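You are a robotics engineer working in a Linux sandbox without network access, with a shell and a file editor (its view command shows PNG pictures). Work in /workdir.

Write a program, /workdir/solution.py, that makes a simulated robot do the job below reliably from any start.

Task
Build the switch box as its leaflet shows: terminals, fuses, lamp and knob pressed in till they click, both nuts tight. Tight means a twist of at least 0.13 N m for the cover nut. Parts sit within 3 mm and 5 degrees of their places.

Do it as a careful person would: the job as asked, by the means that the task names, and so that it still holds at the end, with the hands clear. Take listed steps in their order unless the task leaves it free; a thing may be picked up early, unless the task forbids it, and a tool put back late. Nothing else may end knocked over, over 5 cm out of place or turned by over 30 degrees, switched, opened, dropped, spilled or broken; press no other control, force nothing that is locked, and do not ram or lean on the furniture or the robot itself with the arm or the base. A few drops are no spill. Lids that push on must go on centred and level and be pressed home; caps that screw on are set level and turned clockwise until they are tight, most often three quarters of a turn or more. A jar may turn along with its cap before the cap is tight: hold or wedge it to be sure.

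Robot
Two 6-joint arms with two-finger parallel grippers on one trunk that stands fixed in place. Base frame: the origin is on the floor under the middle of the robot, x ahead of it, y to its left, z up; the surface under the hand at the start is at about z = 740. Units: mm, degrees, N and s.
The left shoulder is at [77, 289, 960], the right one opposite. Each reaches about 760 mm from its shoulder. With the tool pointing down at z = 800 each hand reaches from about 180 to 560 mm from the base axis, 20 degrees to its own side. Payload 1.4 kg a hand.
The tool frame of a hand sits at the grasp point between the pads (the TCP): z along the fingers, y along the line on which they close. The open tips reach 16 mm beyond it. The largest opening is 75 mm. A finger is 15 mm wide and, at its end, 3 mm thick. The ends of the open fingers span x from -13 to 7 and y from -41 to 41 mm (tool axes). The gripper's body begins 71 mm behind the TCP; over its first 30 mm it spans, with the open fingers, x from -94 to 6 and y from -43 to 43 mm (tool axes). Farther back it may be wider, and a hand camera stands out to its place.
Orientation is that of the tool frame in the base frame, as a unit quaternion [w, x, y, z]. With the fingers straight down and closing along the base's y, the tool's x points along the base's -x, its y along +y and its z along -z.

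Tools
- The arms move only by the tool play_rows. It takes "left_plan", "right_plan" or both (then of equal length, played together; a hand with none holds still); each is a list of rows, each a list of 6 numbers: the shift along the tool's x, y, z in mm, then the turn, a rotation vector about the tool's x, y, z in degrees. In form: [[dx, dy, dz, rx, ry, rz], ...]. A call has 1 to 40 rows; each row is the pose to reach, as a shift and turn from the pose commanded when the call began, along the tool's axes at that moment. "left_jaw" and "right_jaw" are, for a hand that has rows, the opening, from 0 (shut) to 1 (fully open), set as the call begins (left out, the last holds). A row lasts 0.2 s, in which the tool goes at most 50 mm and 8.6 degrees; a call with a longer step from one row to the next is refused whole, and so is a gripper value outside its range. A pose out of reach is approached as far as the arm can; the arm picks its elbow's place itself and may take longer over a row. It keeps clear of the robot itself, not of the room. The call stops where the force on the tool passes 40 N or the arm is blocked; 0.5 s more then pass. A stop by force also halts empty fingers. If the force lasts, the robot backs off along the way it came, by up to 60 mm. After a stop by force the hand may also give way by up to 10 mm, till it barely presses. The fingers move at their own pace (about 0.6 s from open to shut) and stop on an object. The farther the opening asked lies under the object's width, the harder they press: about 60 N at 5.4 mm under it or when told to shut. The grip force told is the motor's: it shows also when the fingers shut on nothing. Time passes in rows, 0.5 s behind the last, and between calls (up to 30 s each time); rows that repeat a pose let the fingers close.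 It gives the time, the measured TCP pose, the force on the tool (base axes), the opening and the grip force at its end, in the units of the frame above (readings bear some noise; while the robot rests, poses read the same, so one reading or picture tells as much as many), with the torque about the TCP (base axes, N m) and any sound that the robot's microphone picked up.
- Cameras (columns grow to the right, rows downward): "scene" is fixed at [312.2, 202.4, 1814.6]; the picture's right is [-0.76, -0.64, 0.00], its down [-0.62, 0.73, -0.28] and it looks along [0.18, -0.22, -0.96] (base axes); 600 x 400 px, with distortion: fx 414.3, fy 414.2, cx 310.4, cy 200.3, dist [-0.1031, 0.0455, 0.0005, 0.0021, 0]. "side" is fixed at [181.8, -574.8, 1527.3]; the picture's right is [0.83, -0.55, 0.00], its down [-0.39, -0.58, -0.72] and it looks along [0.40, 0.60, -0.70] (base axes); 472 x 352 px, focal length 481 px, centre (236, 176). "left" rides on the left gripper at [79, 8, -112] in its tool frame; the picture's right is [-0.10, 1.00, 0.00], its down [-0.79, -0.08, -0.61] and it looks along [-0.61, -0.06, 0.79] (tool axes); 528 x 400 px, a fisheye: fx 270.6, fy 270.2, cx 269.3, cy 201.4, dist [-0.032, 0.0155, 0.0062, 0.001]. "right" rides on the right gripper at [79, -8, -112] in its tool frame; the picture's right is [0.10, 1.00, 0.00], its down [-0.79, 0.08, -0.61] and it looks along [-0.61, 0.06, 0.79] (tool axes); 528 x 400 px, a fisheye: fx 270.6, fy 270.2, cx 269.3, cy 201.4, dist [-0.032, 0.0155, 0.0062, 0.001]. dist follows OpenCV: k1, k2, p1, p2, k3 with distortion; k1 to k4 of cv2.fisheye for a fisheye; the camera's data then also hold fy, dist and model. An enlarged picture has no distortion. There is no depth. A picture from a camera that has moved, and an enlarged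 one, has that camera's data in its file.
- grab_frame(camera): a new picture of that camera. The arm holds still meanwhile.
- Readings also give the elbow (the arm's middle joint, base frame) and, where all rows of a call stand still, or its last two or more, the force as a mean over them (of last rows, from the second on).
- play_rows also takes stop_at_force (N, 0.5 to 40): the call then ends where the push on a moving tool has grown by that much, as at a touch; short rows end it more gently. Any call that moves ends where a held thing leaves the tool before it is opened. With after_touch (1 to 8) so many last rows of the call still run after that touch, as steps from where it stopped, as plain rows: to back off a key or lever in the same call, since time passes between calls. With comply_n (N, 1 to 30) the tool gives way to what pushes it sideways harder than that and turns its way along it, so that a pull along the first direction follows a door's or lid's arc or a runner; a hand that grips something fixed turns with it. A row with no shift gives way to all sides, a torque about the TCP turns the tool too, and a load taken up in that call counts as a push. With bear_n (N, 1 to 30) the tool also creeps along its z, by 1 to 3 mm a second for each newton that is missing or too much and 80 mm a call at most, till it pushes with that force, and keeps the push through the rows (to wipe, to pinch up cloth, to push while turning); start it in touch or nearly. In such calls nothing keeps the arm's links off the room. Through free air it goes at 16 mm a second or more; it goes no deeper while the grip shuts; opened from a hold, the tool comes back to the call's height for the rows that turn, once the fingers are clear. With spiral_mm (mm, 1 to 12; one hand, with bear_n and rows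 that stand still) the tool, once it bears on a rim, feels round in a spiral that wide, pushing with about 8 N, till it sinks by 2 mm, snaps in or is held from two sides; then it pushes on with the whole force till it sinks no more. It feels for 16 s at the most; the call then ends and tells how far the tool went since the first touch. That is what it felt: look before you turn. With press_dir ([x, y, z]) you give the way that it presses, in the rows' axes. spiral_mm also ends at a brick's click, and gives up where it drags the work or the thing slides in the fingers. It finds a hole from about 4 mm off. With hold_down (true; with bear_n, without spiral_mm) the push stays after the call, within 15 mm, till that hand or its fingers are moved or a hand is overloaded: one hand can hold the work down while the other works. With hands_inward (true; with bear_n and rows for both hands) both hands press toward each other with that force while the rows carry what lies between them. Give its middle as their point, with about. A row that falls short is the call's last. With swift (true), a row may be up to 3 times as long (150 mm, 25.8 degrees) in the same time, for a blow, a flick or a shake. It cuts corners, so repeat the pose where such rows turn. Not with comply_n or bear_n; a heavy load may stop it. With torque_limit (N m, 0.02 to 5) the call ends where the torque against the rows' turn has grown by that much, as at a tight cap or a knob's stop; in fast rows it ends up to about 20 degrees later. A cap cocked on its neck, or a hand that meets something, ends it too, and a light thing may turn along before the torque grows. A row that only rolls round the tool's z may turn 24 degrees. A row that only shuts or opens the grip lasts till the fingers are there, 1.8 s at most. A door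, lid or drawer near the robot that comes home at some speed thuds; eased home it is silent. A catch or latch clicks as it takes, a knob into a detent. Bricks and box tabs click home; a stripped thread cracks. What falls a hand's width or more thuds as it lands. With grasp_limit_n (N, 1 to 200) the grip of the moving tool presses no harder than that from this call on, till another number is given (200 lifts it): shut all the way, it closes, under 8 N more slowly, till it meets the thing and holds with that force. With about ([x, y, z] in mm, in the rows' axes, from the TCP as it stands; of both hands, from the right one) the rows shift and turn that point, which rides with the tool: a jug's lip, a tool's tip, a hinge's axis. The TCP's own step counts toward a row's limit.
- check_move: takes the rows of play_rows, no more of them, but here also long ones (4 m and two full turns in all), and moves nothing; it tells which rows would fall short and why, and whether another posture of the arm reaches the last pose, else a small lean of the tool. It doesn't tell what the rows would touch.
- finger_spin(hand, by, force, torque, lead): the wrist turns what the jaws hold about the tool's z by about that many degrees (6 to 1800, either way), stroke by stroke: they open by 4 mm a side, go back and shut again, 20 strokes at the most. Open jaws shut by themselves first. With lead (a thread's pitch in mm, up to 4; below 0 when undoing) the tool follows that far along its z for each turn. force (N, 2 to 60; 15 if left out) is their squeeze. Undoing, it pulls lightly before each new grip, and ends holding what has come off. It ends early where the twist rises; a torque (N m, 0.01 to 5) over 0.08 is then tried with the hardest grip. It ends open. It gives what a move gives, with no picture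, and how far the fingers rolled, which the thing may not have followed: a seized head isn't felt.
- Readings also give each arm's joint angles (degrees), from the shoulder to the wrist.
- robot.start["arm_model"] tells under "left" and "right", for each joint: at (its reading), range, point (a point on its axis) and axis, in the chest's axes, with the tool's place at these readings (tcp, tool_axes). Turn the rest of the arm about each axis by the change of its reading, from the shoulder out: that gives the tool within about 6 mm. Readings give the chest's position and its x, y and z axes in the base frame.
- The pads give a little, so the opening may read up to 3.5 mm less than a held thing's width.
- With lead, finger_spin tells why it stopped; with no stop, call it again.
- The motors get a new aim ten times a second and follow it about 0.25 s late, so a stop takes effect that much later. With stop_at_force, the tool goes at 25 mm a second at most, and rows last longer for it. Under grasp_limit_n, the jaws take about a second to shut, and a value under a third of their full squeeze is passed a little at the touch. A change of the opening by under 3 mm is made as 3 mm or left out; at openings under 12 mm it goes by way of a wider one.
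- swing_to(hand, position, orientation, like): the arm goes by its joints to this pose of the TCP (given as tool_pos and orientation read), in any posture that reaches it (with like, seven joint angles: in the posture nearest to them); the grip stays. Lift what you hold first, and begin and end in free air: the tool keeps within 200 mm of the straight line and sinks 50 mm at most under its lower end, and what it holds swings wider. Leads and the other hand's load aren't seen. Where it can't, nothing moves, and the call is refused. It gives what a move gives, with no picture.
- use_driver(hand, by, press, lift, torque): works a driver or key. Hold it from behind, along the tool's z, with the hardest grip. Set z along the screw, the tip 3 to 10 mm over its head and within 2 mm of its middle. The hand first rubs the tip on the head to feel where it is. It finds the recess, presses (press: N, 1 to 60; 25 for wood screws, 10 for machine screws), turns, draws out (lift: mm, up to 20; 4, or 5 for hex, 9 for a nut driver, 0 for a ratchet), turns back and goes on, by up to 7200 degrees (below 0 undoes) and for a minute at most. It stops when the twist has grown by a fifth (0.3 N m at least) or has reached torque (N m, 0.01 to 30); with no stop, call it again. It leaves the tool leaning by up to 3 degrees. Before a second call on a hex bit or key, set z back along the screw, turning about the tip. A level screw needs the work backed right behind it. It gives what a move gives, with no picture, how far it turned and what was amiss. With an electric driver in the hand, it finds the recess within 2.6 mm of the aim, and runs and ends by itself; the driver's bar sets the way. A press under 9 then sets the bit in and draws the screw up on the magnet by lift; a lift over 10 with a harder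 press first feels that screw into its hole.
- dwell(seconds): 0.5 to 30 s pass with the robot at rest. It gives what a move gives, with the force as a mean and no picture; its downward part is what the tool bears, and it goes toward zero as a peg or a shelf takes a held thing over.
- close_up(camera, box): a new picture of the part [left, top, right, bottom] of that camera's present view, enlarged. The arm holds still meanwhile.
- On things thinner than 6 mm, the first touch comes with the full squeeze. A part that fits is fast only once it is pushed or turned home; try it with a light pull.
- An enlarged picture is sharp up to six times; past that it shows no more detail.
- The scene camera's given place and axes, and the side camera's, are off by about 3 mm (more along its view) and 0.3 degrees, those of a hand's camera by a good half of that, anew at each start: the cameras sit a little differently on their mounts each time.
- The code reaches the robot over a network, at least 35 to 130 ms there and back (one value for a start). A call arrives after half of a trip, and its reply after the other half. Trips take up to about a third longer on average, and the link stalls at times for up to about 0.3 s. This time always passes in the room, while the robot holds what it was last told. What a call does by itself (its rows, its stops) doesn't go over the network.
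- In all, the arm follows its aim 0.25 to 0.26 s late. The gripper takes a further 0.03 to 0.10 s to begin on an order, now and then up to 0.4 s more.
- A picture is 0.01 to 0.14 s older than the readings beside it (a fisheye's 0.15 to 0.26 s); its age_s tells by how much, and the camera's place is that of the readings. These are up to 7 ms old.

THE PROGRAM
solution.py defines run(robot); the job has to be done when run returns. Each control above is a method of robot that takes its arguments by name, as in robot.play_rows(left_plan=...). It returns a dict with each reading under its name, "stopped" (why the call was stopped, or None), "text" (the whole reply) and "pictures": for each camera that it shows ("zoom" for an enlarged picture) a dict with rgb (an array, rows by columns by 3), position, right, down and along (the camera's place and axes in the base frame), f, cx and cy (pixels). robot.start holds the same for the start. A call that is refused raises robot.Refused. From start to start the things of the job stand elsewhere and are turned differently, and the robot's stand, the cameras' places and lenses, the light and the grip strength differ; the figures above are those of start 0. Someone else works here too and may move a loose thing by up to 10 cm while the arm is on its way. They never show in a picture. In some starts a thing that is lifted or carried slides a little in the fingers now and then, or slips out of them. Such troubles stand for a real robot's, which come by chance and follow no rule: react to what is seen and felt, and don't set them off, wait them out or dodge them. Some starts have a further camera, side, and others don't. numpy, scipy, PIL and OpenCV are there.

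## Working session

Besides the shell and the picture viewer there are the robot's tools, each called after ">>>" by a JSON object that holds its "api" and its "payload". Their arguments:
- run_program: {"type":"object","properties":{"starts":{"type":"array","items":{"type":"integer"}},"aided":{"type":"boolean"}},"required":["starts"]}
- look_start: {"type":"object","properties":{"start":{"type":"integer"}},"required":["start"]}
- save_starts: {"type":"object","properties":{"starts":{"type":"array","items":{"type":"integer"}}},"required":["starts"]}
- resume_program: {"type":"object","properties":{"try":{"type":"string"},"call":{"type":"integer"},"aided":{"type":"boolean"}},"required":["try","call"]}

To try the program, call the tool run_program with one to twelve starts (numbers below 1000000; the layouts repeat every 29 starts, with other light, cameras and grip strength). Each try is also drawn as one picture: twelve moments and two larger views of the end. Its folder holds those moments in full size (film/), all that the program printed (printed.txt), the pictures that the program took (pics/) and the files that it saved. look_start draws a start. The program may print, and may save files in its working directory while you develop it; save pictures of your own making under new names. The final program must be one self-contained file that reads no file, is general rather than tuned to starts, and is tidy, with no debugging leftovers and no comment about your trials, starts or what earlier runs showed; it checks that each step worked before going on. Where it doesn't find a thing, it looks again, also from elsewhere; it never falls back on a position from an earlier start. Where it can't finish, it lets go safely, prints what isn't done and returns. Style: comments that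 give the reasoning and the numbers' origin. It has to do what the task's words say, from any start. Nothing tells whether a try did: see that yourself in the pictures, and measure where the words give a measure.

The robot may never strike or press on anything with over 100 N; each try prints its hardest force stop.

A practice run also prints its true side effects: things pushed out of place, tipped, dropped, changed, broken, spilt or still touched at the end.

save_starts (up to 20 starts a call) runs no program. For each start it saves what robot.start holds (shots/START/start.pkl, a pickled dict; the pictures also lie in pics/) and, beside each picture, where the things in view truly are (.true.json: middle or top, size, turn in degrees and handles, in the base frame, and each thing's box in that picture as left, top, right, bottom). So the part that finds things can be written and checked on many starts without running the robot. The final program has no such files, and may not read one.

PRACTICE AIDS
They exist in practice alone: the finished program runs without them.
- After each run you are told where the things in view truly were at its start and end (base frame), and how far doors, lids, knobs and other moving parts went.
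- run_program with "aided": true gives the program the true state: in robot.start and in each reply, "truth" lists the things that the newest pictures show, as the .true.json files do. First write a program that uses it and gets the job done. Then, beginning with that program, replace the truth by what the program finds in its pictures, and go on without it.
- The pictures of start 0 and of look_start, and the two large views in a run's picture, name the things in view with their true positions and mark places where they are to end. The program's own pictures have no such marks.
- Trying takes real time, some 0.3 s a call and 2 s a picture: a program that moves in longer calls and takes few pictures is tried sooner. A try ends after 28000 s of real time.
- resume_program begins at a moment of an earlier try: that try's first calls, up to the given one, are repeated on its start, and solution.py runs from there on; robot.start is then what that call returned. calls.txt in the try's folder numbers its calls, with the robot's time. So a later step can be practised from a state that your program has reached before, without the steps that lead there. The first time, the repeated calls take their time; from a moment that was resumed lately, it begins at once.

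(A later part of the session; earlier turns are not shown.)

```bash
cd /workdir; cat lib/vision.py lib/arm.py
```

```text
from models import *

# ----------------------------------------------------------------------------------------------------
# Fitting shapes to pictures
# ----------------------------------------------------------------------------------------------------


def camera_frame(picture):
    axes = np.array([picture['right'], picture['down'], picture['along']], float).T
    return frame(Rotation.from_matrix(axes).as_matrix(), picture['position'])


def lens_pixels(picture, points):
    """Where points (camera's frame) show in a camera's whole picture, with its lens's distortion."""
    ray = points[:, :2] / np.maximum(points[:, 2:], 1)
    r = norm(ray)[:, None] + 1e-9
    d = picture.get('dist', np.zeros(4))
    if picture.get('model') == 'fisheye':
        t = np.arctan(r)
        ray = ray * t / r * (1 + d[0] * t ** 2 + d[1] * t ** 4 + d[2] * t ** 6 + d[3] * t ** 8)
    else:
        ray = ray * (1 + d[0] * np.minimum(r, 1) ** 2 + d[1] * np.minimum(r, 1) ** 4)
    return ray * [picture['f'], picture.get('fy', picture['f'])] + [picture['cx'], picture['cy']]


def zoom_box(picture, points, least=0):
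    """The part of a camera's picture to enlarge so that it shows the points, if any of them are in view."""
    size = np.array(picture['rgb'].shape[1::-1])
    uv = np.clip(lens_pixels(picture, points), 0, size)
    # An enlarged picture gains detail up to six times.
    form = np.ones(2) if picture.get('model') == 'fisheye' else size / size[0]
    half = np.minimum(form * max((np.ptp(uv, axis=0) / form).max() / 2 + 3, size[0] / 12, least), size / 2)
    middle = np.clip((uv.min(axis=0) + uv.max(axis=0)) / 2, half, size - half)
    return [int(v) for v in np.r_[middle - half, middle + half]]


class View:
    """An enlarged (so undistorted) picture, its camera's pose, and the things that may hide others in it."""

    def __init__(self, picture, T, screens=()):
        self.rgb, self.T, self.screens = picture['rgb'], T, list(screens)
        self.f, self.centre = picture['f'], np.array([picture['cx'], picture['cy']]) - 0.5
        self.size = np.array(self.rgb.shape[1::-1])
        self.tone = cv2.GaussianBlur(self.rgb.astype(np.float32), (0, 0), 0.8) + 25

    def pixels(self, points):
        """Pixels of points that are given in the camera's frame."""
        return points[..., :2] / np.maximum(points[..., 2:], 1) * self.f + self.centre

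    def project(self, points):
        return self.pixels(apply(inv(self.T), points))

    def rays(self, uv):
        return np.c_[(np.atleast_2d(uv) - self.centre) / self.f, np.ones(len(np.atleast_2d(uv)))] @ self.T[:3, :3].T

    def inside(self, uv, rim=3):
        return ((uv >= rim) & (uv <= self.size - 1 - rim)).all(axis=-1)

    def unscreened(self, points):
        """Which points no screen hides."""
        free = np.ones(len(points), bool)
        for shape, place, grow in self.screens:
            back = inv(place)
            free[free] = ~shape.hides(apply(back, points[free]), apply(back, self.T[:3, 3]), grow)
        return free

    def visible(self, shape, T):
        """Points and tangents (shape's frame) of the edges that can be seen with the shape at T."""
        eye = apply(inv(T), self.T[:3, 3])
        points, tangents = shape.edges(eye)
        end_on = np.abs((unit(points - eye) * tangents).sum(axis=1)) > 0.97
        keep = np.flatnonzero(self.inside(self.project(apply(T, points))) & ~end_on)
        keep = keep[~shape.hides(points[keep], eye)]
        keep = keep[self.unscreened(apply(T, points[keep]))]
        return points[keep], tangents[keep]

    def normals(self, points, tangents):
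        """Pixels of edge points (camera's frame) and the edges' normals in the picture."""
        uv = self.pixels(points)
        along = unit(self.pixels(points + 0.2 * tangents) - uv)
        return uv, np.c_[-along[:, 1], along[:, 0]]

    def crossings(self, uv, normal, reach):
        """Edges met within `reach` pixels along each normal: their offsets and their weights (0 to 1)."""
        steps = np.arange(-reach - 2, reach + 3)
        along = np.c_[normal[:, 1], -normal[:, 0]]
        profile = 0
        for side in (-2, 0, 2):
            at = (uv[:, None] + side * along[:, None] + steps[:, None] * normal[:, None]).astype(np.float32)
            profile = profile + cv2.remap(self.tone, at, None, cv2.INTER_LINEAR, borderMode=cv2.BORDER_REPLICATE) / 3
        slope = norm(profile[:, 2:] - profile[:, :-2])
        before, here, after = slope[:, :-2], slope[:, 1:-1], slope[:, 2:]
        peak = (here > before) & (here >= after)
        offset = steps[2:-2] + peak * 0.5 * (before - after) / np.minimum(before - 2 * here + after, -1e-6)
        # An edge is to count alike in light and shade. A step of 8 % is about three times the pictures' grain.
        step = norm((profile[:, 3:-1] - profile[:, 1:-3]) / profile[:, 2:-2])
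        return offset, peak * step ** 3 / (step ** 3 + 0.08 ** 3)

    def misses(self, points, tangents, T, blur):
        """Each edge point's miss in pixels, its weight, and its derivative by a twist in the shape's frame.

        Edges that are found farther off than about `blur` pixels count little."""
        C = inv(self.T) @ T
        seen = apply(C, points)
        uv, normal = self.normals(seen, tangents @ C[:3, :3].T)
        offset, weight = self.crossings(uv, normal, int(2.5 * blur) + 1)
        weight = weight * np.exp(-0.5 * (offset / blur) ** 2)
        miss = (weight * offset).sum(axis=1) / (weight.sum(axis=1) + 1e-6)
        slope = np.c_[normal, -(normal * seen[:, :2]).sum(axis=1) / seen[:, 2]] * self.f / seen[:, 2:] @ C[:3, :3]
        return miss, weight.max(axis=1), np.c_[slope, np.radians(np.cross(points, slope))]


class Fit:
    """A shape moved from T till its edges lie on those of the pictures.

    `spread` is the covariance (or six deviations) of the twist, in the shape's frame, by which the shape may
    differ from `prior`. `found` is the share of its `count` visible edge points that the pictures show."""

    def __init__(self, views, shape, T, spread, blurs=(6, 4, 2.5, 1.5, 1.2), prior=None):
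        prior = T if prior is None else prior
        spread = np.asarray(spread, float)
        stiff = np.linalg.inv(spread) if spread.ndim == 2 else np.diag(spread ** -2.0)
        found, self.information = np.zeros(0), np.zeros((6, 6))
        for blur in blurs:
            seen = [(view, *view.visible(shape, T)) for view in views]
            seen = [s for s in seen if len(s[1]) > 3]
            for _ in range(3 if seen else 0):
                terms = [view.misses(points, tangents, T, blur) for view, points, tangents in seen]
                miss, found, slope = (np.concatenate(x) for x in zip(*terms))
                # Neighbouring points err alike, so each counts as a measure to two blurs only.
                weighted = slope * found[:, None] / (2 * blur) ** 2
                self.information = weighted.T @ slope
                pull = weighted.T @ miss - stiff @ untwist(inv(prior) @ T)
                T = T @ twist(np.linalg.solve(self.information + stiff, pull))
        self.T, self.count, self.found = T, len(found), found.sum() / max(len(found), 1)
        self.shown = found, [apply(T, points) for _, points, _ in seen]
        self.change = untwist(inv(prior) @ T)
        self.strain = float(self.change @ stiff @ self.change)
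        self.spread = np.linalg.inv(self.information + stiff)

    def evidence(self, view, cell):
        """The length of edges, in cells of so many pixels, that speak for the fit, less those that speak against it.

        Edges that fall together in the picture count once."""
        found, points = self.shown
        if not len(points):
            return 0.0
        cells = np.unique(view.project(points[0]) // cell, axis=0, return_inverse=True)[1].ravel()
        return (np.bincount(cells, found) / np.bincount(cells) - 0.35).sum()


def search(view, shape, T, reach, turns=(0,), count=3):
    """Poses of the shape whose edges suit the picture best, up to `reach` pixels aside and turned by `turns`."""
    small = cv2.resize(np.log(view.tone), None, fx=0.5, fy=0.5, interpolation=cv2.INTER_AREA)
    gx, gy = (cv2.Sobel(small, cv2.CV_32F, *d, scale=0.25) for d in ((1, 0), (0, 1)))
    whole = np.sqrt((gx ** 2 + gy ** 2).sum(axis=2))
    n = int(reach / 2)
    maps = []
    for a in np.arange(12) * np.pi / 12:
        across = norm(gx * np.cos(a) + gy * np.sin(a))
        suits = (across / (whole + 1e-6)) ** 8 * whole ** 2 / (whole ** 2 + 0.15 ** 2)
        maps.append(np.pad(cv2.GaussianBlur(suits.astype(np.float32), (0, 0), 1.2), n))
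    points, tangents = view.visible(shape, T)
    if len(points) < 4:
        return [T]
    some = slice(None, None, 1 + len(points) // 300)
    middle = apply(inv(view.T) @ T, points.mean(axis=0))
    results = []
    for degrees in turns:
        C = turn(unit(middle) * degrees) @ inv(view.T) @ T
        uv, normal = view.normals(apply(C, points[some]), tangents[some] @ C[:3, :3].T)
        kind = np.round(np.arctan2(normal[:, 1], normal[:, 0]) * 12 / np.pi).astype(int) % 12
        score = np.zeros((2 * n + 1, 2 * n + 1), np.float32)
        for (u, v), k in zip((uv[view.inside(uv)] / 2).astype(int), kind[view.inside(uv)]):
            score += maps[k][v:v + 2 * n + 1, u:u + 2 * n + 1]
        for v, u in np.argwhere((score == cv2.dilate(score, np.ones((5, 5)))) & (score > 0.7 * score.max())):
            aim = np.r_[(view.pixels(middle) + 2 * np.array([u - n, v - n]) - view.centre) / view.f, 1]
            results.append((score[v, u], view.T @ turn(np.degrees(np.cross(unit(middle), unit(aim)))) @ C))
    results.sort(key=lambda result: -result[0])
    return [pose for _, pose in results[:count]] or [T]


def scene_view(robot, points, zoom, scale):
    """Enlarged scene pictures that cover the points, joined into one view straight down with `scale` pixels a mm."""
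    lens = robot.start['pictures']['scene']
    size = np.array(lens['rgb'].shape[1::-1])
    T = frame(np.c_[-Y, -X, -Z], lens['position'])
    f = scale * (T[2, 3] - points[:, 2].min())
    seen = apply(inv(T), points)
    uv = seen[:, :2] / seen[:, 2:] * f
    lens_matrix = np.c_[np.eye(3, 2) * f, np.r_[-uv.min(axis=0), 1]]
    rgb = np.zeros((*np.ptp(uv, axis=0).astype(int)[::-1], 3), np.uint8)
    # The tiles overlap by an eighth, since an enlarged picture doesn't bend as the whole one does.
    uv = np.clip(lens_pixels(lens, apply(inv(camera_frame(lens)), points)), 0, size)
    half, pitch = size / zoom / 2, size / zoom * 7 / 8
    for tile in np.unique((uv - uv.min(axis=0)) // pitch, axis=0):
        middle = np.clip(uv.min(axis=0) + (tile + 0.5) * pitch, half, size - half)
        picture = robot.close_up(camera='scene', box=[int(v) for v in np.r_[middle - half, middle + half]])['pictures']['zoom']
        own = [[picture['f'], 0, picture['cx'] - 0.5], [0, picture['f'], picture['cy'] - 0.5], [0, 0, 1]]
        warp = lens_matrix @ T[:3, :3].T @ camera_frame(picture)[:3, :3] @ np.linalg.inv(own)
        cv2.warpPerspective(picture['rgb'], warp, rgb.shape[1::-1], rgb, cv2.INTER_LINEAR, cv2.BORDER_TRANSPARENT)
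    return View({'rgb': rgb, 'f': f, 'cx': lens_matrix[0, 2] + 0.5, 'cy': lens_matrix[1, 2] + 0.5}, T)
from vision import *

# ----------------------------------------------------------------------------------------------------
# An arm: moving its soft, sticky joints, and knowing where its tool truly is
# ----------------------------------------------------------------------------------------------------

# These were measured on the arms. A sliding joint trails its aim by LEAD (rows: going down, going up),
# and by LAG seconds of its speed; a joint at rest starts only when the aim leads by KICK more, and it
# comes to rest within about SCATTER of where it should.
LEAD = np.array([[-0.33, -1.45, -0.85, -0.75, -0.68, -0.55], [0.3, 1.15, 0.6, 0.7, 0.65, 0.55]])
KICK = np.array([0.03, 0.35, 0.25, 0.15, 0.2, 0.15])
SCATTER = np.array([0.09, 0.2, 0.25, 0.18, 0.1, 0.1])
LAG = np.array([0, 0, 0, 0.13, 0.13, 0.1])
STIFFNESS = np.array([80, 78, 76, 10, 10, 10.0])        # N m a radian
FLEX = 0.13                                             # mm that the tool seems to sink for each N it pushes
BACKLASH = 0.17                                         # play between a motor and its link, to each side
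ROW_TIME, ROW_SHIFT, ROW_TURN, MOST_ROWS = 0.2, 48.0, 8.3, 40
FULL_OPENING = 75.0

# How the true tool may differ from the readings: the deviation of each unknown.
UNKNOWNS = {'offset': [3.0] * 6,                        # of the joints' zeros
            'sag': [0.01, 0.3, 0.3, 1, 1, 0.01],        # degrees for each N m of the links' weight
            'slack': [0.15, 0.1, 0.1, 0.1, 0.15, 0.15],
            'base': [4, 4, 3, 0.35, 0.35, 0.3],         # the arm's stand against the box as first seen
            'local': [0.6, 0.6, 0.6, 0.12, 0.12, 0.12],     # what is left over; it fades as the arm moves
            'mount': [1.8, 1.8, 2.2, 0.2, 0.2, 0.2]}    # of the camera on the gripper
OFFSET, SAG, SLACK, STAND, LOCAL, MOUNT = (slice(6 * i, 6 * i + 6) for i in range(6))
DEVIATION = np.concatenate(list(UNKNOWNS.values()))


class Blocked(Exception):
    """The robot stopped a move by itself."""


def read_pose(reply, hand):
    w, x, y, z = reply[hand + '_orientation']
    return frame(Rotation.from_quat([x, y, z, w]).as_matrix(), reply[hand + '_tool_pos'])


class Arm:
    def __init__(self, robot, hand):
        self.robot, self.hand = robot, hand
        self.lens = robot.start['pictures'][hand]
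        self.mount = inv(read_pose(robot.start, hand)) @ camera_frame(self.lens)
        self.lead = LEAD.copy()
        self.x, self.P = np.zeros(len(DEVIATION)), np.diag(DEVIATION ** 2)
        self.x[SLACK] = -BACKLASH * np.array([1, 0.6, 0.6, 0.5, 1, 0.8])
        self.q, self.slack, self.sounds, self.load = None, np.zeros(6), [], (0, None)
        self.take(robot.start)
        self.aim, self.aim_known = self.q.copy(), False

    # Readings

    def take(self, reply):
        """Takes in a reply's readings. The joints are read to 0.1 degrees; the tool's place is finer."""
        j, m = reply[self.hand + '_joint angles'], SIDE[self.hand]
        q = np.array([-m * j[0], j[1], j[3], j[4], m * (j[5] - 90), m * j[6]])
        J = jacobian(self.hand, q)[:3]
        q = q + J.T @ np.linalg.solve(J @ J.T + 9 * np.eye(3), reply[self.hand + '_tool_pos'] - fk(self.hand, q)[:3, 3])
        if self.q is not None:
            self.slack = np.clip(self.slack + (q - self.q) / BACKLASH, -1, 1)
            kept = np.exp(-norm(jacobian(self.hand, q) @ (q - self.q) * [1, 1, 1, 4, 4, 4]) / 250)
            self.x[LOCAL] *= kept
            self.P[LOCAL] *= kept
            self.P[:, LOCAL] *= kept
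            self.P[LOCAL, LOCAL] += np.diag((1 - kept ** 2) * DEVIATION[LOCAL] ** 2)
        self.q, self.reply = q, reply
        self.opening, self.squeeze = reply[self.hand + '_gripper_width'], reply[self.hand + '_gripper_force']
        self.force = np.array(reply[self.hand + '_force'])
        self.sounds += [line for line in reply['text'].splitlines() if line.startswith('heard')]

    def errors(self, q, x):
        return x[OFFSET] + x[SAG] * weight_torques(self.hand, q) + x[SLACK] * self.slack

    def tool(self, q=None, x=None):
        """The true pose of the tool at the joint readings q."""
        q, x = self.q if q is None else q, self.x if x is None else x
        return self.stand(x) @ fk(self.hand, q + self.errors(q, x)) @ twist(x[LOCAL])

    def stand(self, x):
        return shift(x[STAND][:3]) @ turn(x[STAND][3:], BASE[self.hand])

    def camera(self, q=None, x=None):
        return self.tool(q, x) @ self.mount @ twist((self.x if x is None else x)[MOUNT])

    def joints(self, T):
        """The joint readings at which the tool truly is at T. For an array of poses the sag is taken as now."""
        q = ik(self.hand, inv(self.stand(self.x)) @ T @ inv(twist(self.x[LOCAL])))
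        return q - self.errors(q - self.errors(q, self.x) if q.ndim == 1 else self.q, self.x)

    # Seeing

    def look(self, points, margin=0):
        """An enlarged picture that shows these points, and spans at least `margin` pixels to each side."""
        box = zoom_box(self.lens, apply(inv(self.camera()), points), margin)
        picture = self.robot.close_up(camera=self.hand, box=box)['pictures']['zoom']
        return View(picture, self.camera(), [(gripper_shape(round(self.opening)), self.tool(), 1.5)])

    def learn(self, view, shape, T, on_hand=False, play=0.15):
        """Corrects the arm's errors by a shape whose pose is known, in the room or on the hand (a Kalman step).

        The shape may have so many mm of `play` on the level. Returns the pose that it is seen in, if it is."""
        def seen(x):
            return inv(self.mount @ twist(x[MOUNT]) if on_hand else self.camera(x=x)) @ T
        back, before = inv(seen(self.x)), self.x.copy()
        H = np.array([untwist(back @ seen(self.x + 0.01 * e)) / 0.01 for e in np.eye(len(self.x))]).T
        spread = H @ self.P @ H.T + np.diag([play, play, 0.15, 0.06, 0.06, 0.4 * play]) ** 2
        prior = view.T @ seen(self.x)
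        doubt = 2.5 * np.sqrt(np.diag(spread))
        reach, swivel = norm(doubt[:3]) * view.f / norm(seen(self.x)[:3, 3]), int(doubt[3:].max() / 2)
        starts = search(view, shape, prior, min(reach, 130), 2 * np.arange(-swivel, swivel + 1), 4) if reach > 12 else [prior]
        fit = max((Fit([view], shape, start, spread, prior=prior) for start in starts), key=lambda f: f.found)
        trace('learn', self.hand, len(starts), fit.count, fit.found, fit.strain, fit.change, view=view, items=[(shape, fit.T)])
        if fit.found < 0.45 or fit.count < 40 or fit.strain > 60:
            return None
        gain = self.P @ H.T @ np.linalg.inv(spread)
        for _ in range(3):
            self.x = before + gain @ (fit.change - untwist(back @ seen(self.x)) + H @ (self.x - before))
        self.P -= gain @ (spread - fit.spread) @ gain.T
        return self.camera() @ inv(view.T) @ fit.T

    # Moving

    def play(self, aims, opening=None, **options):
        """Plays a list of joint aims as rows, splitting steps that are too long for a row."""
        poses = [fk(self.hand, self.aim)]
        for a, b in zip([self.aim, *aims], aims):
            step = untwist(inv(poses[-1]) @ fk(self.hand, b))
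            n = int(1.05 * max(norm(step[:3]) / ROW_SHIFT, norm(step[3:]) / ROW_TURN) / (3 if 'swift' in options else 1)) + 1
            poses += [fk(self.hand, a + (b - a) * (i + 1) / n) for i in range(n)]
        if opening is not None:
            options[self.hand + '_jaw'] = float(np.clip(opening / FULL_OPENING, 0, 1))
        self.aim = np.array(aims[-1])
        while len(poses) > 1:
            # A call's rows turn by less than half a turn, so that their rotation vectors run on smoothly.
            rows = (untwist(inv(poses[0]) @ T) for T in poses[1:1 + MOST_ROWS])
            rows = [row.tolist() for row in itertools.takewhile(lambda row: norm(row[3:]) < 155, rows)]
            poses = poses[len(rows):]
            self.take(self.robot.play_rows(**{self.hand + '_plan': rows}, **options))
            if self.reply['stopped']:
                self.aim, self.aim_known = self.q.copy(), False
                raise Blocked(self.reply['stopped'])

    def swing(self, q):
        """A move by the robot's own planner, after which the aim is known exactly."""
        T = fk(self.hand, q)
        x, y, z, w = Rotation.from_matrix(T[:3, :3]).as_quat()
        self.take(self.robot.swing_to(hand=self.hand, position=T[:3, 3].tolist(), orientation=[w, x, y, z]))
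        self.aim, self.aim_known = np.array(q), not self.reply['stopped']

    def bearing(self, q):
        """How far the joints' aims have to lead to bear the load in the hand."""
        weight, middle = self.load
        return self.loading(Z * weight, middle, q=q) if weight else np.zeros(6)

    def leading(self, path):
        """The aims that take the joints along a path (a point a row), with friction, lag and load allowed for."""
        lead = np.clip(self.aim - self.q - self.bearing(self.q), *self.lead)
        aims, last, sense = [], self.q, np.zeros(6)
        for q in path:
            moves = np.abs(q - last) > 0.08
            now = np.where(moves, np.sign(q - last), sense)
            lead = np.where(moves, np.where(q > last, *self.lead[::-1]), lead)
            aims.append(np.where(moves, q, last) + lead + moves * (q - last) * LAG / ROW_TIME
                        + (now != sense) * now * KICK / 2 + self.bearing(q))
            last, sense = np.where(moves, q, last), now
        return aims

    def follow(self, path, opening=None, rests=3, **options):
        """Goes along a path of joint readings. Three rows of rest let the arm stand still in the next picture."""
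        before, path = self.q, list(path) + [path[-1]] * rests
        self.play(self.leading(path), opening, **options)
        # A joint that has slid some way shows its friction.
        lead, slid = self.aim - self.q - self.bearing(self.q), self.q - before
        for k, sense in enumerate((-1, 1)):
            shows = (sense * slid > 2) & (np.abs(lead - self.lead[k]) < 0.6) & (rests == 3)
            self.lead[k] += 0.12 * shows * (lead - self.lead[k])
        trace('  lead', np.where(np.abs(slid) > 2, lead, np.nan), self.load[0])

    def line(self, T, speed=40.0):
        """The path that takes the tool straight to T, at `speed` mm a second and slower toward its end."""
        here = self.tool()
        step = untwist(inv(here) @ T)
        n = int(max(norm(step[:3]), 5 * norm(step[3:])) / speed / ROW_TIME * 1.3) + 1
        return [self.joints(between(here, T, np.sin(np.pi / 2 * (i + 1) / n))) for i in range(n)]

    def go(self, T, speed=40.0, opening=None, rests=3):
        self.follow(self.line(T, speed), opening, rests)

    def miss(self, T, point=(0, 0, 0)):
        """What is missing till the tool is at T: the shift of a point of it and the turn, in the base's axes."""
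        here = self.tool()
        return np.r_[apply(T, point) - apply(here, point), rvec(T @ inv(here))]

    def settle(self, T, point=(0, 0, 0), within=(0.7, 2.0, 1.2, 1.2), tries=5):
        """Trims the tool's pose till a point of it is `within` T: sideways, in height, in lean and in turn.

        A joint lands only roughly where it is sent, so each trim moves just those joints that gain by it.
        The sideways miss is taken as it will be once the shoulder has made up for the miss in height."""
        for attempt in range(tries + 1):
            J = jacobian(self.hand, self.q, point)
            measure = np.eye(6)
            measure[:2, 2] = -J[:2, 1] / J[2, 1]
            measure /= np.array(within)[[0, 0, 1, 2, 2, 3], None]
            miss = measure @ self.miss(T, point)
            trace('  settle', attempt, miss)
            if max(norm(miss[:2]), abs(miss[2]), norm(miss[3:5]), abs(miss[5])) < 1 + 0.08 * attempt:
                return True
            if attempt < tries:
                best = (np.inf, None)
                for used in np.array(list(itertools.product((0, 1), repeat=6))[1:]):
                    A = measure @ J * used
                    step = np.linalg.solve(A.T @ A + 0.15 * np.eye(6), A.T @ miss)
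                    left = norm(miss - A @ step) ** 2 + ((A * SCATTER) ** 2).sum()
                    best = min(best, (left, step), key=lambda option: option[0])
                step = best[1]
                aim = self.slack_aim() + step + np.sign(step) * self.friction()
                self.play([aim + np.sign(step) * KICK, aim, aim])
        return False

    def slack_aim(self):
        """The aim at which no joint strains against its friction, so that none creeps."""
        return self.q + self.lead.mean(axis=0) + self.bearing(self.q)

    def friction(self):
        return np.ptp(self.lead, axis=0) / 2

    def raised(self, T, point, height):
        """The pose from which the shoulder alone lowers a point of the tool by `height` to where it is at T."""
        q = self.joints(T)
        return self.tool(q + np.eye(6)[1] * height / jacobian(self.hand, q, point)[2, 1])

    def lowering(self, height, point):
        """Aims that lower a point of the tool by the shoulder alone: the other joints stick, and add no error."""
        step = -height / jacobian(self.hand, self.q, point)[2, 1]
        return [self.slack_aim() + np.eye(6)[1] * (self.friction() + share * step) for share in (0.5, 0.8, 1, 1, 1)]

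    def loading(self, force, point=(0, 0, 0), torque=(0, 0, 0), q=None):
        """How far the joints' aims have to lead for the tool to push with `force` at a point and to twist."""
        J = jacobian(self.hand, self.q if q is None else q, point)
        return np.degrees((np.degrees(J[:3]).T @ force / 1000 + J[3:].T @ torque) / STIFFNESS)

    def pressing(self, T, point, force):
        """The aim at which the tool, being at T, pushes down through one of its points with `force`."""
        return self.slack_aim() + self.joints(T) - self.q + self.loading(-Z * force, point) + np.eye(6)[1] * self.friction()

    def ramp(self, aim, rows):
        self.play([*np.linspace(self.aim, aim, rows + 1)[1:], aim])

    def jaws(self, opening, **options):
        self.play([self.aim], opening, **options)
```

```bash
cd /workdir; cat lib/things.py
```

```text
from arm import *

# ----------------------------------------------------------------------------------------------------
# The parts and the bench
# ----------------------------------------------------------------------------------------------------

UPRIGHT, ON_SIDE, ON_END, UPSIDE_DOWN = (turn(v) for v in (0 * X, 90 * X, 90 * Y, 180 * X))
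BOARD_TOP = 752.0       # the table's height, as the task gives it, and the board's thickness


class Kind:
    """A kind of part: its shape, the ways it lies, those it may be laid down in, and how it can be gripped.

    A grip is the line on which the fingers close, the point between them and the part's width there."""

    def __init__(self, name, shape, lies, rests, grips, likeness, weight=0.0):
        self.name, self.shape, self.weight = name, shape, weight
        self.lies, self.rests = ([shift(-Z * apply(T, shape.corners)[:, 2].min()) @ T for T in ways]
                                 for ways in (lies, rests))
        self.twins = np.array([turn(Z * 360 * k / likeness) for k in range(likeness)])     # turns that don't show
        self.round = likeness > 2
        self.radius = norm(shape.corners).max()
        grasps = []
        for (line, point, width), lean, depth in itertools.product(grips, range(0, 360, 5), (1.5, 4, 7, 10)):
            for closing in (line, -line) if line[2] or likeness == 1 else (line,):
                along = rot(line * lean) @ (X if line[2] else -Z)
                G = frame(np.c_[np.cross(closing, along), closing, along], point + (depth - TIP) * along)
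                if shape.distance(apply(G, SKIN + SKIN_OPENING * width)).min() > 0:
                    grasps.append((G, width, depth))
        self.grasps, self.widths, self.depths = (np.array(v) for v in zip(*grasps))

    def up(self, T):
        """The direction of the part at T that would be straight up in the lie that it is nearest to."""
        ups = np.vstack([(T @ self.twins)[:, :3, :3] @ lie[2, :3] for lie in (UPRIGHT, *self.lies)])
        return ups[ups[:, 2].argmax()]

    def nearest_twin(self, T, like):
        """The pose that looks the same as T and is turned least from `like`."""
        if self.round:
            side = inv(T) @ like
            return T @ turn(Z * np.degrees(np.arctan2(side[1, 0] - side[0, 1], side[0, 0] + side[1, 1])))
        return min(T @ self.twins, key=lambda twin: norm(rvec(inv(like) @ twin)))


EVERY_WAY = (ON_SIDE, UPRIGHT, UPSIDE_DOWN, ON_END)
TERMINAL = Kind('terminal', terminal_shape(), EVERY_WAY, (UPRIGHT, ON_SIDE),
                [(X, 3 * Z, 40), (X, 8 * Z, 40), (Y, 4 * Z, 14), (Z, 3 * Z, 22)], 2)
FUSE = Kind('fuse', fuse_shape(), (ON_SIDE, UPSIDE_DOWN, ON_END), (ON_SIDE, ON_END),
            [(X, 5 * Z, 42), (Y, 6 * Z, 18), (Z, 5 * Z, 18)], 2)
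GROMMET = Kind('grommet', grommet_shape(), (UPRIGHT, ON_SIDE, UPSIDE_DOWN, ON_END), (UPRIGHT, ON_SIDE),
               [(Y, 4 * Z, 13), (X, 0 * Z, 28), (Z, 0 * Z, 25)], 2)
NUT = Kind('nut', nut_shape(), (UPRIGHT, UPSIDE_DOWN, ON_SIDE), (UPRIGHT, UPSIDE_DOWN, ON_SIDE),
           [(X, 2.5 * Z, 21.4)], 24)
KNOB = Kind('knob', knob_shape(), (UPRIGHT, UPSIDE_DOWN, ON_SIDE), (UPRIGHT, UPSIDE_DOWN, ON_SIDE),
            [(X, 0 * Z, 27.4)], 24)
LAMP = Kind('lamp', lamp_shape(), (UPRIGHT, ON_SIDE), (UPRIGHT,), [(X, 10 * Z, 17.5)], 24)
COVER = Kind('cover', cover_shape(), (UPRIGHT,), (), [(Y, np.array([10, 0, 15.0]), 60)], 1, 2.1)


class Part:
    def __init__(self, name, kind, tone, T=None):
        self.name, self.kind, self.tone, self.T = name, kind, tone, T
        self.seated = False


class Seat:
    """Where a part belongs, in the box's frame, and how it gets there.

    It is lined up `gap` mm over its first touch, which is `entry` mm over the seat. It then slides freely down
    to `loose` mm over the seat, and is pressed home with `forces`."""

    def __init__(self, p, entry, loose, forces, within=(0.6, 2.0, 1.2, 1.2), gap=3.5):
        self.T, self.entry, self.loose, self.forces = shift(p), entry, loose, forces
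        self.within, self.gap = within, gap


class Bench:
    """Where everything is. The box stands loose on the board, and is in `doubt` by some mm after a touch."""

    def __init__(self, board, box, parts):
        self.board, self.box, self.parts, self.doubt = board, box, parts, 0.3
        self.cover = next(part for part in parts if part.kind is COVER)

    def at(self, x, y, z):
        return self.board @ shift((x, y, z))

    def landmark(self):
        """The shape that tells best where the box is, and its pose."""
        return (COVER.shape, self.cover.T) if self.cover.seated else (BOX, self.box)

    def move_box(self, old, new):
        """Moves the box, with all that is in it, on the level as a landmark has moved."""
        change = shift((new - old)[:3, 3] * [1, 1, 0]) @ turn(Z * rvec(new @ inv(old))[2], old[:3, 3])
        self.box, self.doubt = change @ self.box, 0.3
        for part in self.parts:
            if part.seated:
                part.T = change @ part.T

    def solids(self, but=None):
        """The fixed things and the loose ones, as shapes with their poses."""
        others = [part for part in self.parts if part is not but and part.T is not None]
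        fixed = [(BOX, self.box), (FIXTURES, self.board), (SURROUNDINGS, self.board)]
        fixed += [(part.kind.shape, part.T) for part in others if part.seated or part.kind is COVER]
        return fixed, [(part.kind.shape, part.T) for part in others if not (part.seated or part.kind is COVER)]

    def floor(self, points, but=None):
        """The height of the fixed things under each point."""
        fixed = [(GROUND, self.board)] + [solid for solid in self.solids(but)[0] if solid[0] is not SURROUNDINGS]
        return np.max([shape.top(apply(inv(T), points)) + T[2, 3] for shape, T in fixed], axis=0)

    def clearance(self, points, but=None, doubt=0.0):
        """How far points, each in `doubt` by so many mm, keep from the ground, fixed things and loose ones."""
        doubt = doubt + np.zeros(len(points))
        gaps = []
        for group in ([(GROUND, self.board)], *self.solids(but)):
            gap = 25.0
            for shape, T in group:
                local = (points - T[:3, 3]) @ T[:3, :3]
                near = ((local > shape.low - gap) & (local < shape.high + gap)).all(axis=1)
                if near.any():
                    gap = min(gap, (shape.distance(local[near]) - doubt[near]).min())
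            gaps.append(gap)
        return gaps

    def gripper_clearance(self, T, openings, but=None):
        """The same for the gripper at T. A degree's error in its lean puts its far ends in doubt."""
        points = np.vstack([apply(T, SKIN + SKIN_OPENING * opening) for opening in openings])
        low = points[:, 2] < self.box[2, 3] + 110
        return self.clearance(points[low], but, np.tile(0.017 * norm(SKIN - TIP * Z), len(openings))[low])

    def free_spots(self, part, count=12):
        """Places on the board with room to lay a part down, well apart; roomy ones near the robot come first."""
        ring = np.array([(0, 0, 10), *[rot(Z * a) @ (r, 0, 10) for a in range(0, 360, 30) for r in (12, 25)]])
        grid = np.array(list(itertools.product(range(-130, 120, 20), range(-290, 291, 20), [0])))
        points = apply(self.board, (grid[:, None] + ring).reshape(-1, 3))
        room = np.full(len(points), 40.0)
        for shape, T in sum(self.solids(part), []):
            local = apply(inv(T), points)
            near = ((local > shape.low - 40) & (local < shape.high + 40)).all(axis=1)
            room[near] = np.minimum(room[near], shape.distance(local[near]))
        room = room.reshape(len(grid), -1).min(axis=1)
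        worth, spots = np.where(room > 10, 100 + room - 0.15 * grid[:, 0], 0), []
        while len(spots) < count and worth.max() > 0:
            spots.append(grid[worth.argmax()])
            worth[norm(grid - spots[-1]) < 65] = 0
        return [self.at(*spot) for spot in spots]

    def stands(self, kind):
        """The poses in which the board's fixtures hold this kind of part."""
        if kind is FUSE:
            return [self.at(x, y, NEST_TOP + 4) for x, y in NESTS]
        return [self.at(*LAMP_RING, 16)] if kind is LAMP else []

    def free_nests(self, part):
        nests = self.stands(FUSE) if part.kind is FUSE else []
        return [T for T in nests if self.clearance(apply(T, FUSE.shape.skin), part)[2] > 5]


# ----------------------------------------------------------------------------------------------------
# Planning: which hand takes a part how, and where it is laid down to be taken anew
# ----------------------------------------------------------------------------------------------------

LIFT = 55.0             # takes a part's foot from the box's floor over its rim
PICK_ROOM, RELEASE_ROOM = (14.0, 7.0), 5.0      # how much wider than a part the fingers come, and leave


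class Move:
    """A part is taken at `start` and put at `end`, with the tool at `grasp` in the part's frame."""

    def __init__(self, arm, kind, index, start, end, room, last, nested):
        self.arm, self.start, self.end, self.room, self.last, self.nested = arm, start, end, room, last, nested
        self.index, self.grasp, self.width = index, kind.grasps[index], kind.widths[index]


def shortfall(value, enough, least):
    """A cost that grows from 0 where a value is `enough` to 1 at its `least`, and bars anything below."""
    return np.where(value < least, np.inf, np.clip((enough - value) / (enough - least), 0, 1) ** 2)


class Planner:
    """Finds the cheapest chain of moves that takes a part to its seat.

    A move costs 1, and more with little room for the joints or the gripper. Reach is worked out for every
    place and grasp at once; collisions, which take longer, only for the places that a best chain uses."""

    def __init__(self, bench, arms, part):
        self.bench, self.arms, self.part, self.kind = bench, arms, part, part.kind
        self.lows = {}

    def reach_costs(self, P, floor):
        """Costs by arm, twin and grasp of holding the part at P, with nothing in the way but a level floor."""
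        kind = self.kind
        T = (P @ kind.twins)[:, None] @ kind.grasps
        key = (P[2] - [0, 0, 0, floor]).round(2).tobytes()
        if key not in self.lows:
            up = T[..., 2, :3]
            self.lows[key] = (up @ SKIN_HULL.T).min(axis=-1) + T[..., 2, 3] - floor - np.abs(up[..., 1]) * kind.widths / 2
        open_to = (self.lows[key] > 0) & (T[..., 2, 2] < -0.35)
        costs = np.full((len(self.arms), *open_to.shape), np.inf, np.float32)
        for cost, arm in zip(costs, self.arms):
            room = np.minimum(*(joint_room(arm.joints(shift(Z * z) @ T[open_to])) for z in (0, LIFT)))
            cost[open_to] = 0.8 * shortfall(room, 9, 1.5) + 0.1 * (1 + T[open_to][:, 2, 2])
        return costs

    def crowd_cost(self, T, width, rooms):
        """The cost of the gripper's nearness to other things, with the best of these openings."""
        options = []
        for k, room in enumerate(rooms):
            ground, fixed, loose = self.bench.gripper_clearance(T, [min(width + room, FULL_OPENING), width], self.part)
            options.append((0.3 * shortfall(ground, 3, 0.3) + shortfall(fixed, 5, 0.3)
                            + 1.5 * shortfall(loose, 4, -2) + 0.3 * k, room))
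            if options[0][0] < 0.3:
                break
        return min(options)

    def add_crowding(self, P, costs, rooms, wanted):
        """Adds the collisions' costs for each wanted grasp's best twin; bars the other grasps' twins."""
        for g in np.flatnonzero(wanted & np.isfinite(costs).any(axis=(0, 1))):
            best = np.full(len(self.arms), np.inf)
            for t in np.argsort(costs[:, :, g].min(axis=0)):
                if (costs[:, t, g] < best - 0.03).any():
                    T = P @ self.kind.twins[t] @ self.kind.grasps[g]
                    costs[:, t, g] += self.crowd_cost(T, self.kind.widths[g], rooms)[0]
                    best = np.minimum(best, costs[:, t, g])
                else:
                    costs[:, t, g] = np.inf

    def stops(self):
        """The poses in which the part can be laid down on the way, each with a toll for how shaky it is."""
        yaws = [turn(Z * a) for a in range(0, 360, 30)]
        stops = [(T, 0.2) for T in self.bench.free_nests(self.part)]
        for spot, rest in itertools.product(self.bench.free_spots(self.part), self.kind.rests):
            level = abs(rest[2, 2]) > 0.9
            stops += [(spot @ yaw @ rest, 0.1 if rest[2, 3] < 15 else 0.6)
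                      for yaw in (yaws if not level else yaws[:1] if self.kind.round else yaws[:6])]
        return stops

    def plan(self, seat, final_costs, avoid=()):
        """The chain of moves to the seat, or None. `final_costs` rates the grasps for seating the part."""
        kind, top = self.kind, self.bench.box[2, 3]
        places, tolls, rooms = [self.part.T, seat], [np.inf, np.inf], [PICK_ROOM, (RELEASE_ROOM,)]
        costs = [self.reach_costs(self.part.T, top - BOARD), self.reach_costs(seat, top) + final_costs]
        for arm, index in avoid:
            like = (norm(kind.grasps[:, :3, 2] - kind.grasps[index, :3, 2]) < 0.2) & (kind.widths == kind.widths[index])
            costs[0][self.arms.index(arm), :, like] += 1.5
        checked = np.zeros((2, len(kind.grasps)), bool)
        cost, chain = self.search(places, tolls, rooms, costs, checked)
        if cost > 2.3:          # two moves cost at least that
            for T, toll in self.stops():
                places.append(T), tolls.append(toll), rooms.append(PICK_ROOM[:1]), costs.append(self.reach_costs(T, top))
            checked = np.pad(checked, ((0, len(places) - 2), (0, 0)))
            cost, chain = self.search(places, tolls, rooms, costs, checked)
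        return chain and [self.move(places, costs, rooms, *link) for link in chain]

    def search(self, places, tolls, rooms, costs, checked):
        """The cheapest chain whose collisions have all been looked into, and its cost."""
        grasps = self.kind.grasps
        table = np.array([c.min(axis=1).ravel() for c in costs])
        fee = np.tile(1 + 0.25 * shortfall(self.kind.depths, 9, 0), len(self.arms))
        while True:
            cost, chain = self.cheapest(table, fee, np.array(tolls))
            fresh = [(p, h % len(grasps)) for a, h, b in chain or () for p in (a, b) if not checked[p, h % len(grasps)]]
            if not fresh:
                return cost, chain
            for p, g in fresh:
                wanted = ~checked[p] & (norm(grasps[:, :3, 2] - grasps[g, :3, 2]) < 0.2)
                self.add_crowding(places[p], costs[p], rooms[p], wanted)
                checked[p] |= wanted
                table[p] = costs[p].min(axis=1).ravel()

    @staticmethod
    def cheapest(table, fee, tolls):
        """Links (place, hold, place) from place 0 to place 1, given each place's cost for each hold."""
        holds, stages, best = table[0] + fee, [], (np.inf, None)
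        for length in range(1, 6):
            ends = holds + table[1]
            if ends.min() < best[0]:
                chain, hold, place = [], ends.argmin(), 1
                for came_from, brought_by in reversed(stages):
                    chain.insert(0, (came_from[hold], hold, place))
                    place = came_from[hold]
                    hold = brought_by[place]
                best = ends.min(), [(0, hold, place)] + chain
            if best[0] < length + 1.1:
                break
            laid = table + holds.astype(np.float32)
            taken = table + (laid.min(axis=1) + tolls).astype(np.float32)[:, None]
            stages.append((taken.argmin(axis=0), laid.argmin(axis=1)))
            holds = taken.min(axis=0) + fee
        return best

    def move(self, places, costs, rooms, a, hold, b):
        side, g = divmod(hold, len(self.kind.grasps))
        start, end = (places[p] @ self.kind.twins[costs[p][side, :, g].argmin()] for p in (a, b))
        cost, room = self.crowd_cost(start @ self.kind.grasps[g], self.kind.widths[g], rooms[a])
        move = Move(self.arms[side], self.kind, g, start, end, room, b == 1,
                    b > 1 and self.kind is FUSE and end[2, 2] > 0.9)
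        move.costs = (costs[a][side, :, g].min(), costs[b][side, :, g].min())
        return move


def strokes(arm, seat, grasps):
    """For each grasp of a nut on its stud, the longest clockwise stroke that the arm can follow: start, degrees."""
    yaws = np.arange(180, -180, -6)
    T = (seat @ np.array([turn(Z * yaw) for yaw in yaws]))[:, None] @ grasps
    follows = joint_room(arm.joints(T)) > 5
    run, longest, last = np.zeros((3, len(grasps)))
    for k in range(2 * len(yaws)):
        run = (run + 1) * follows[k % len(yaws)]
        last, longest = np.where(run > longest, k, last), np.maximum(run, longest)
    return 180 - 6 * (last - longest + 1), 6 * (longest - 1)
```

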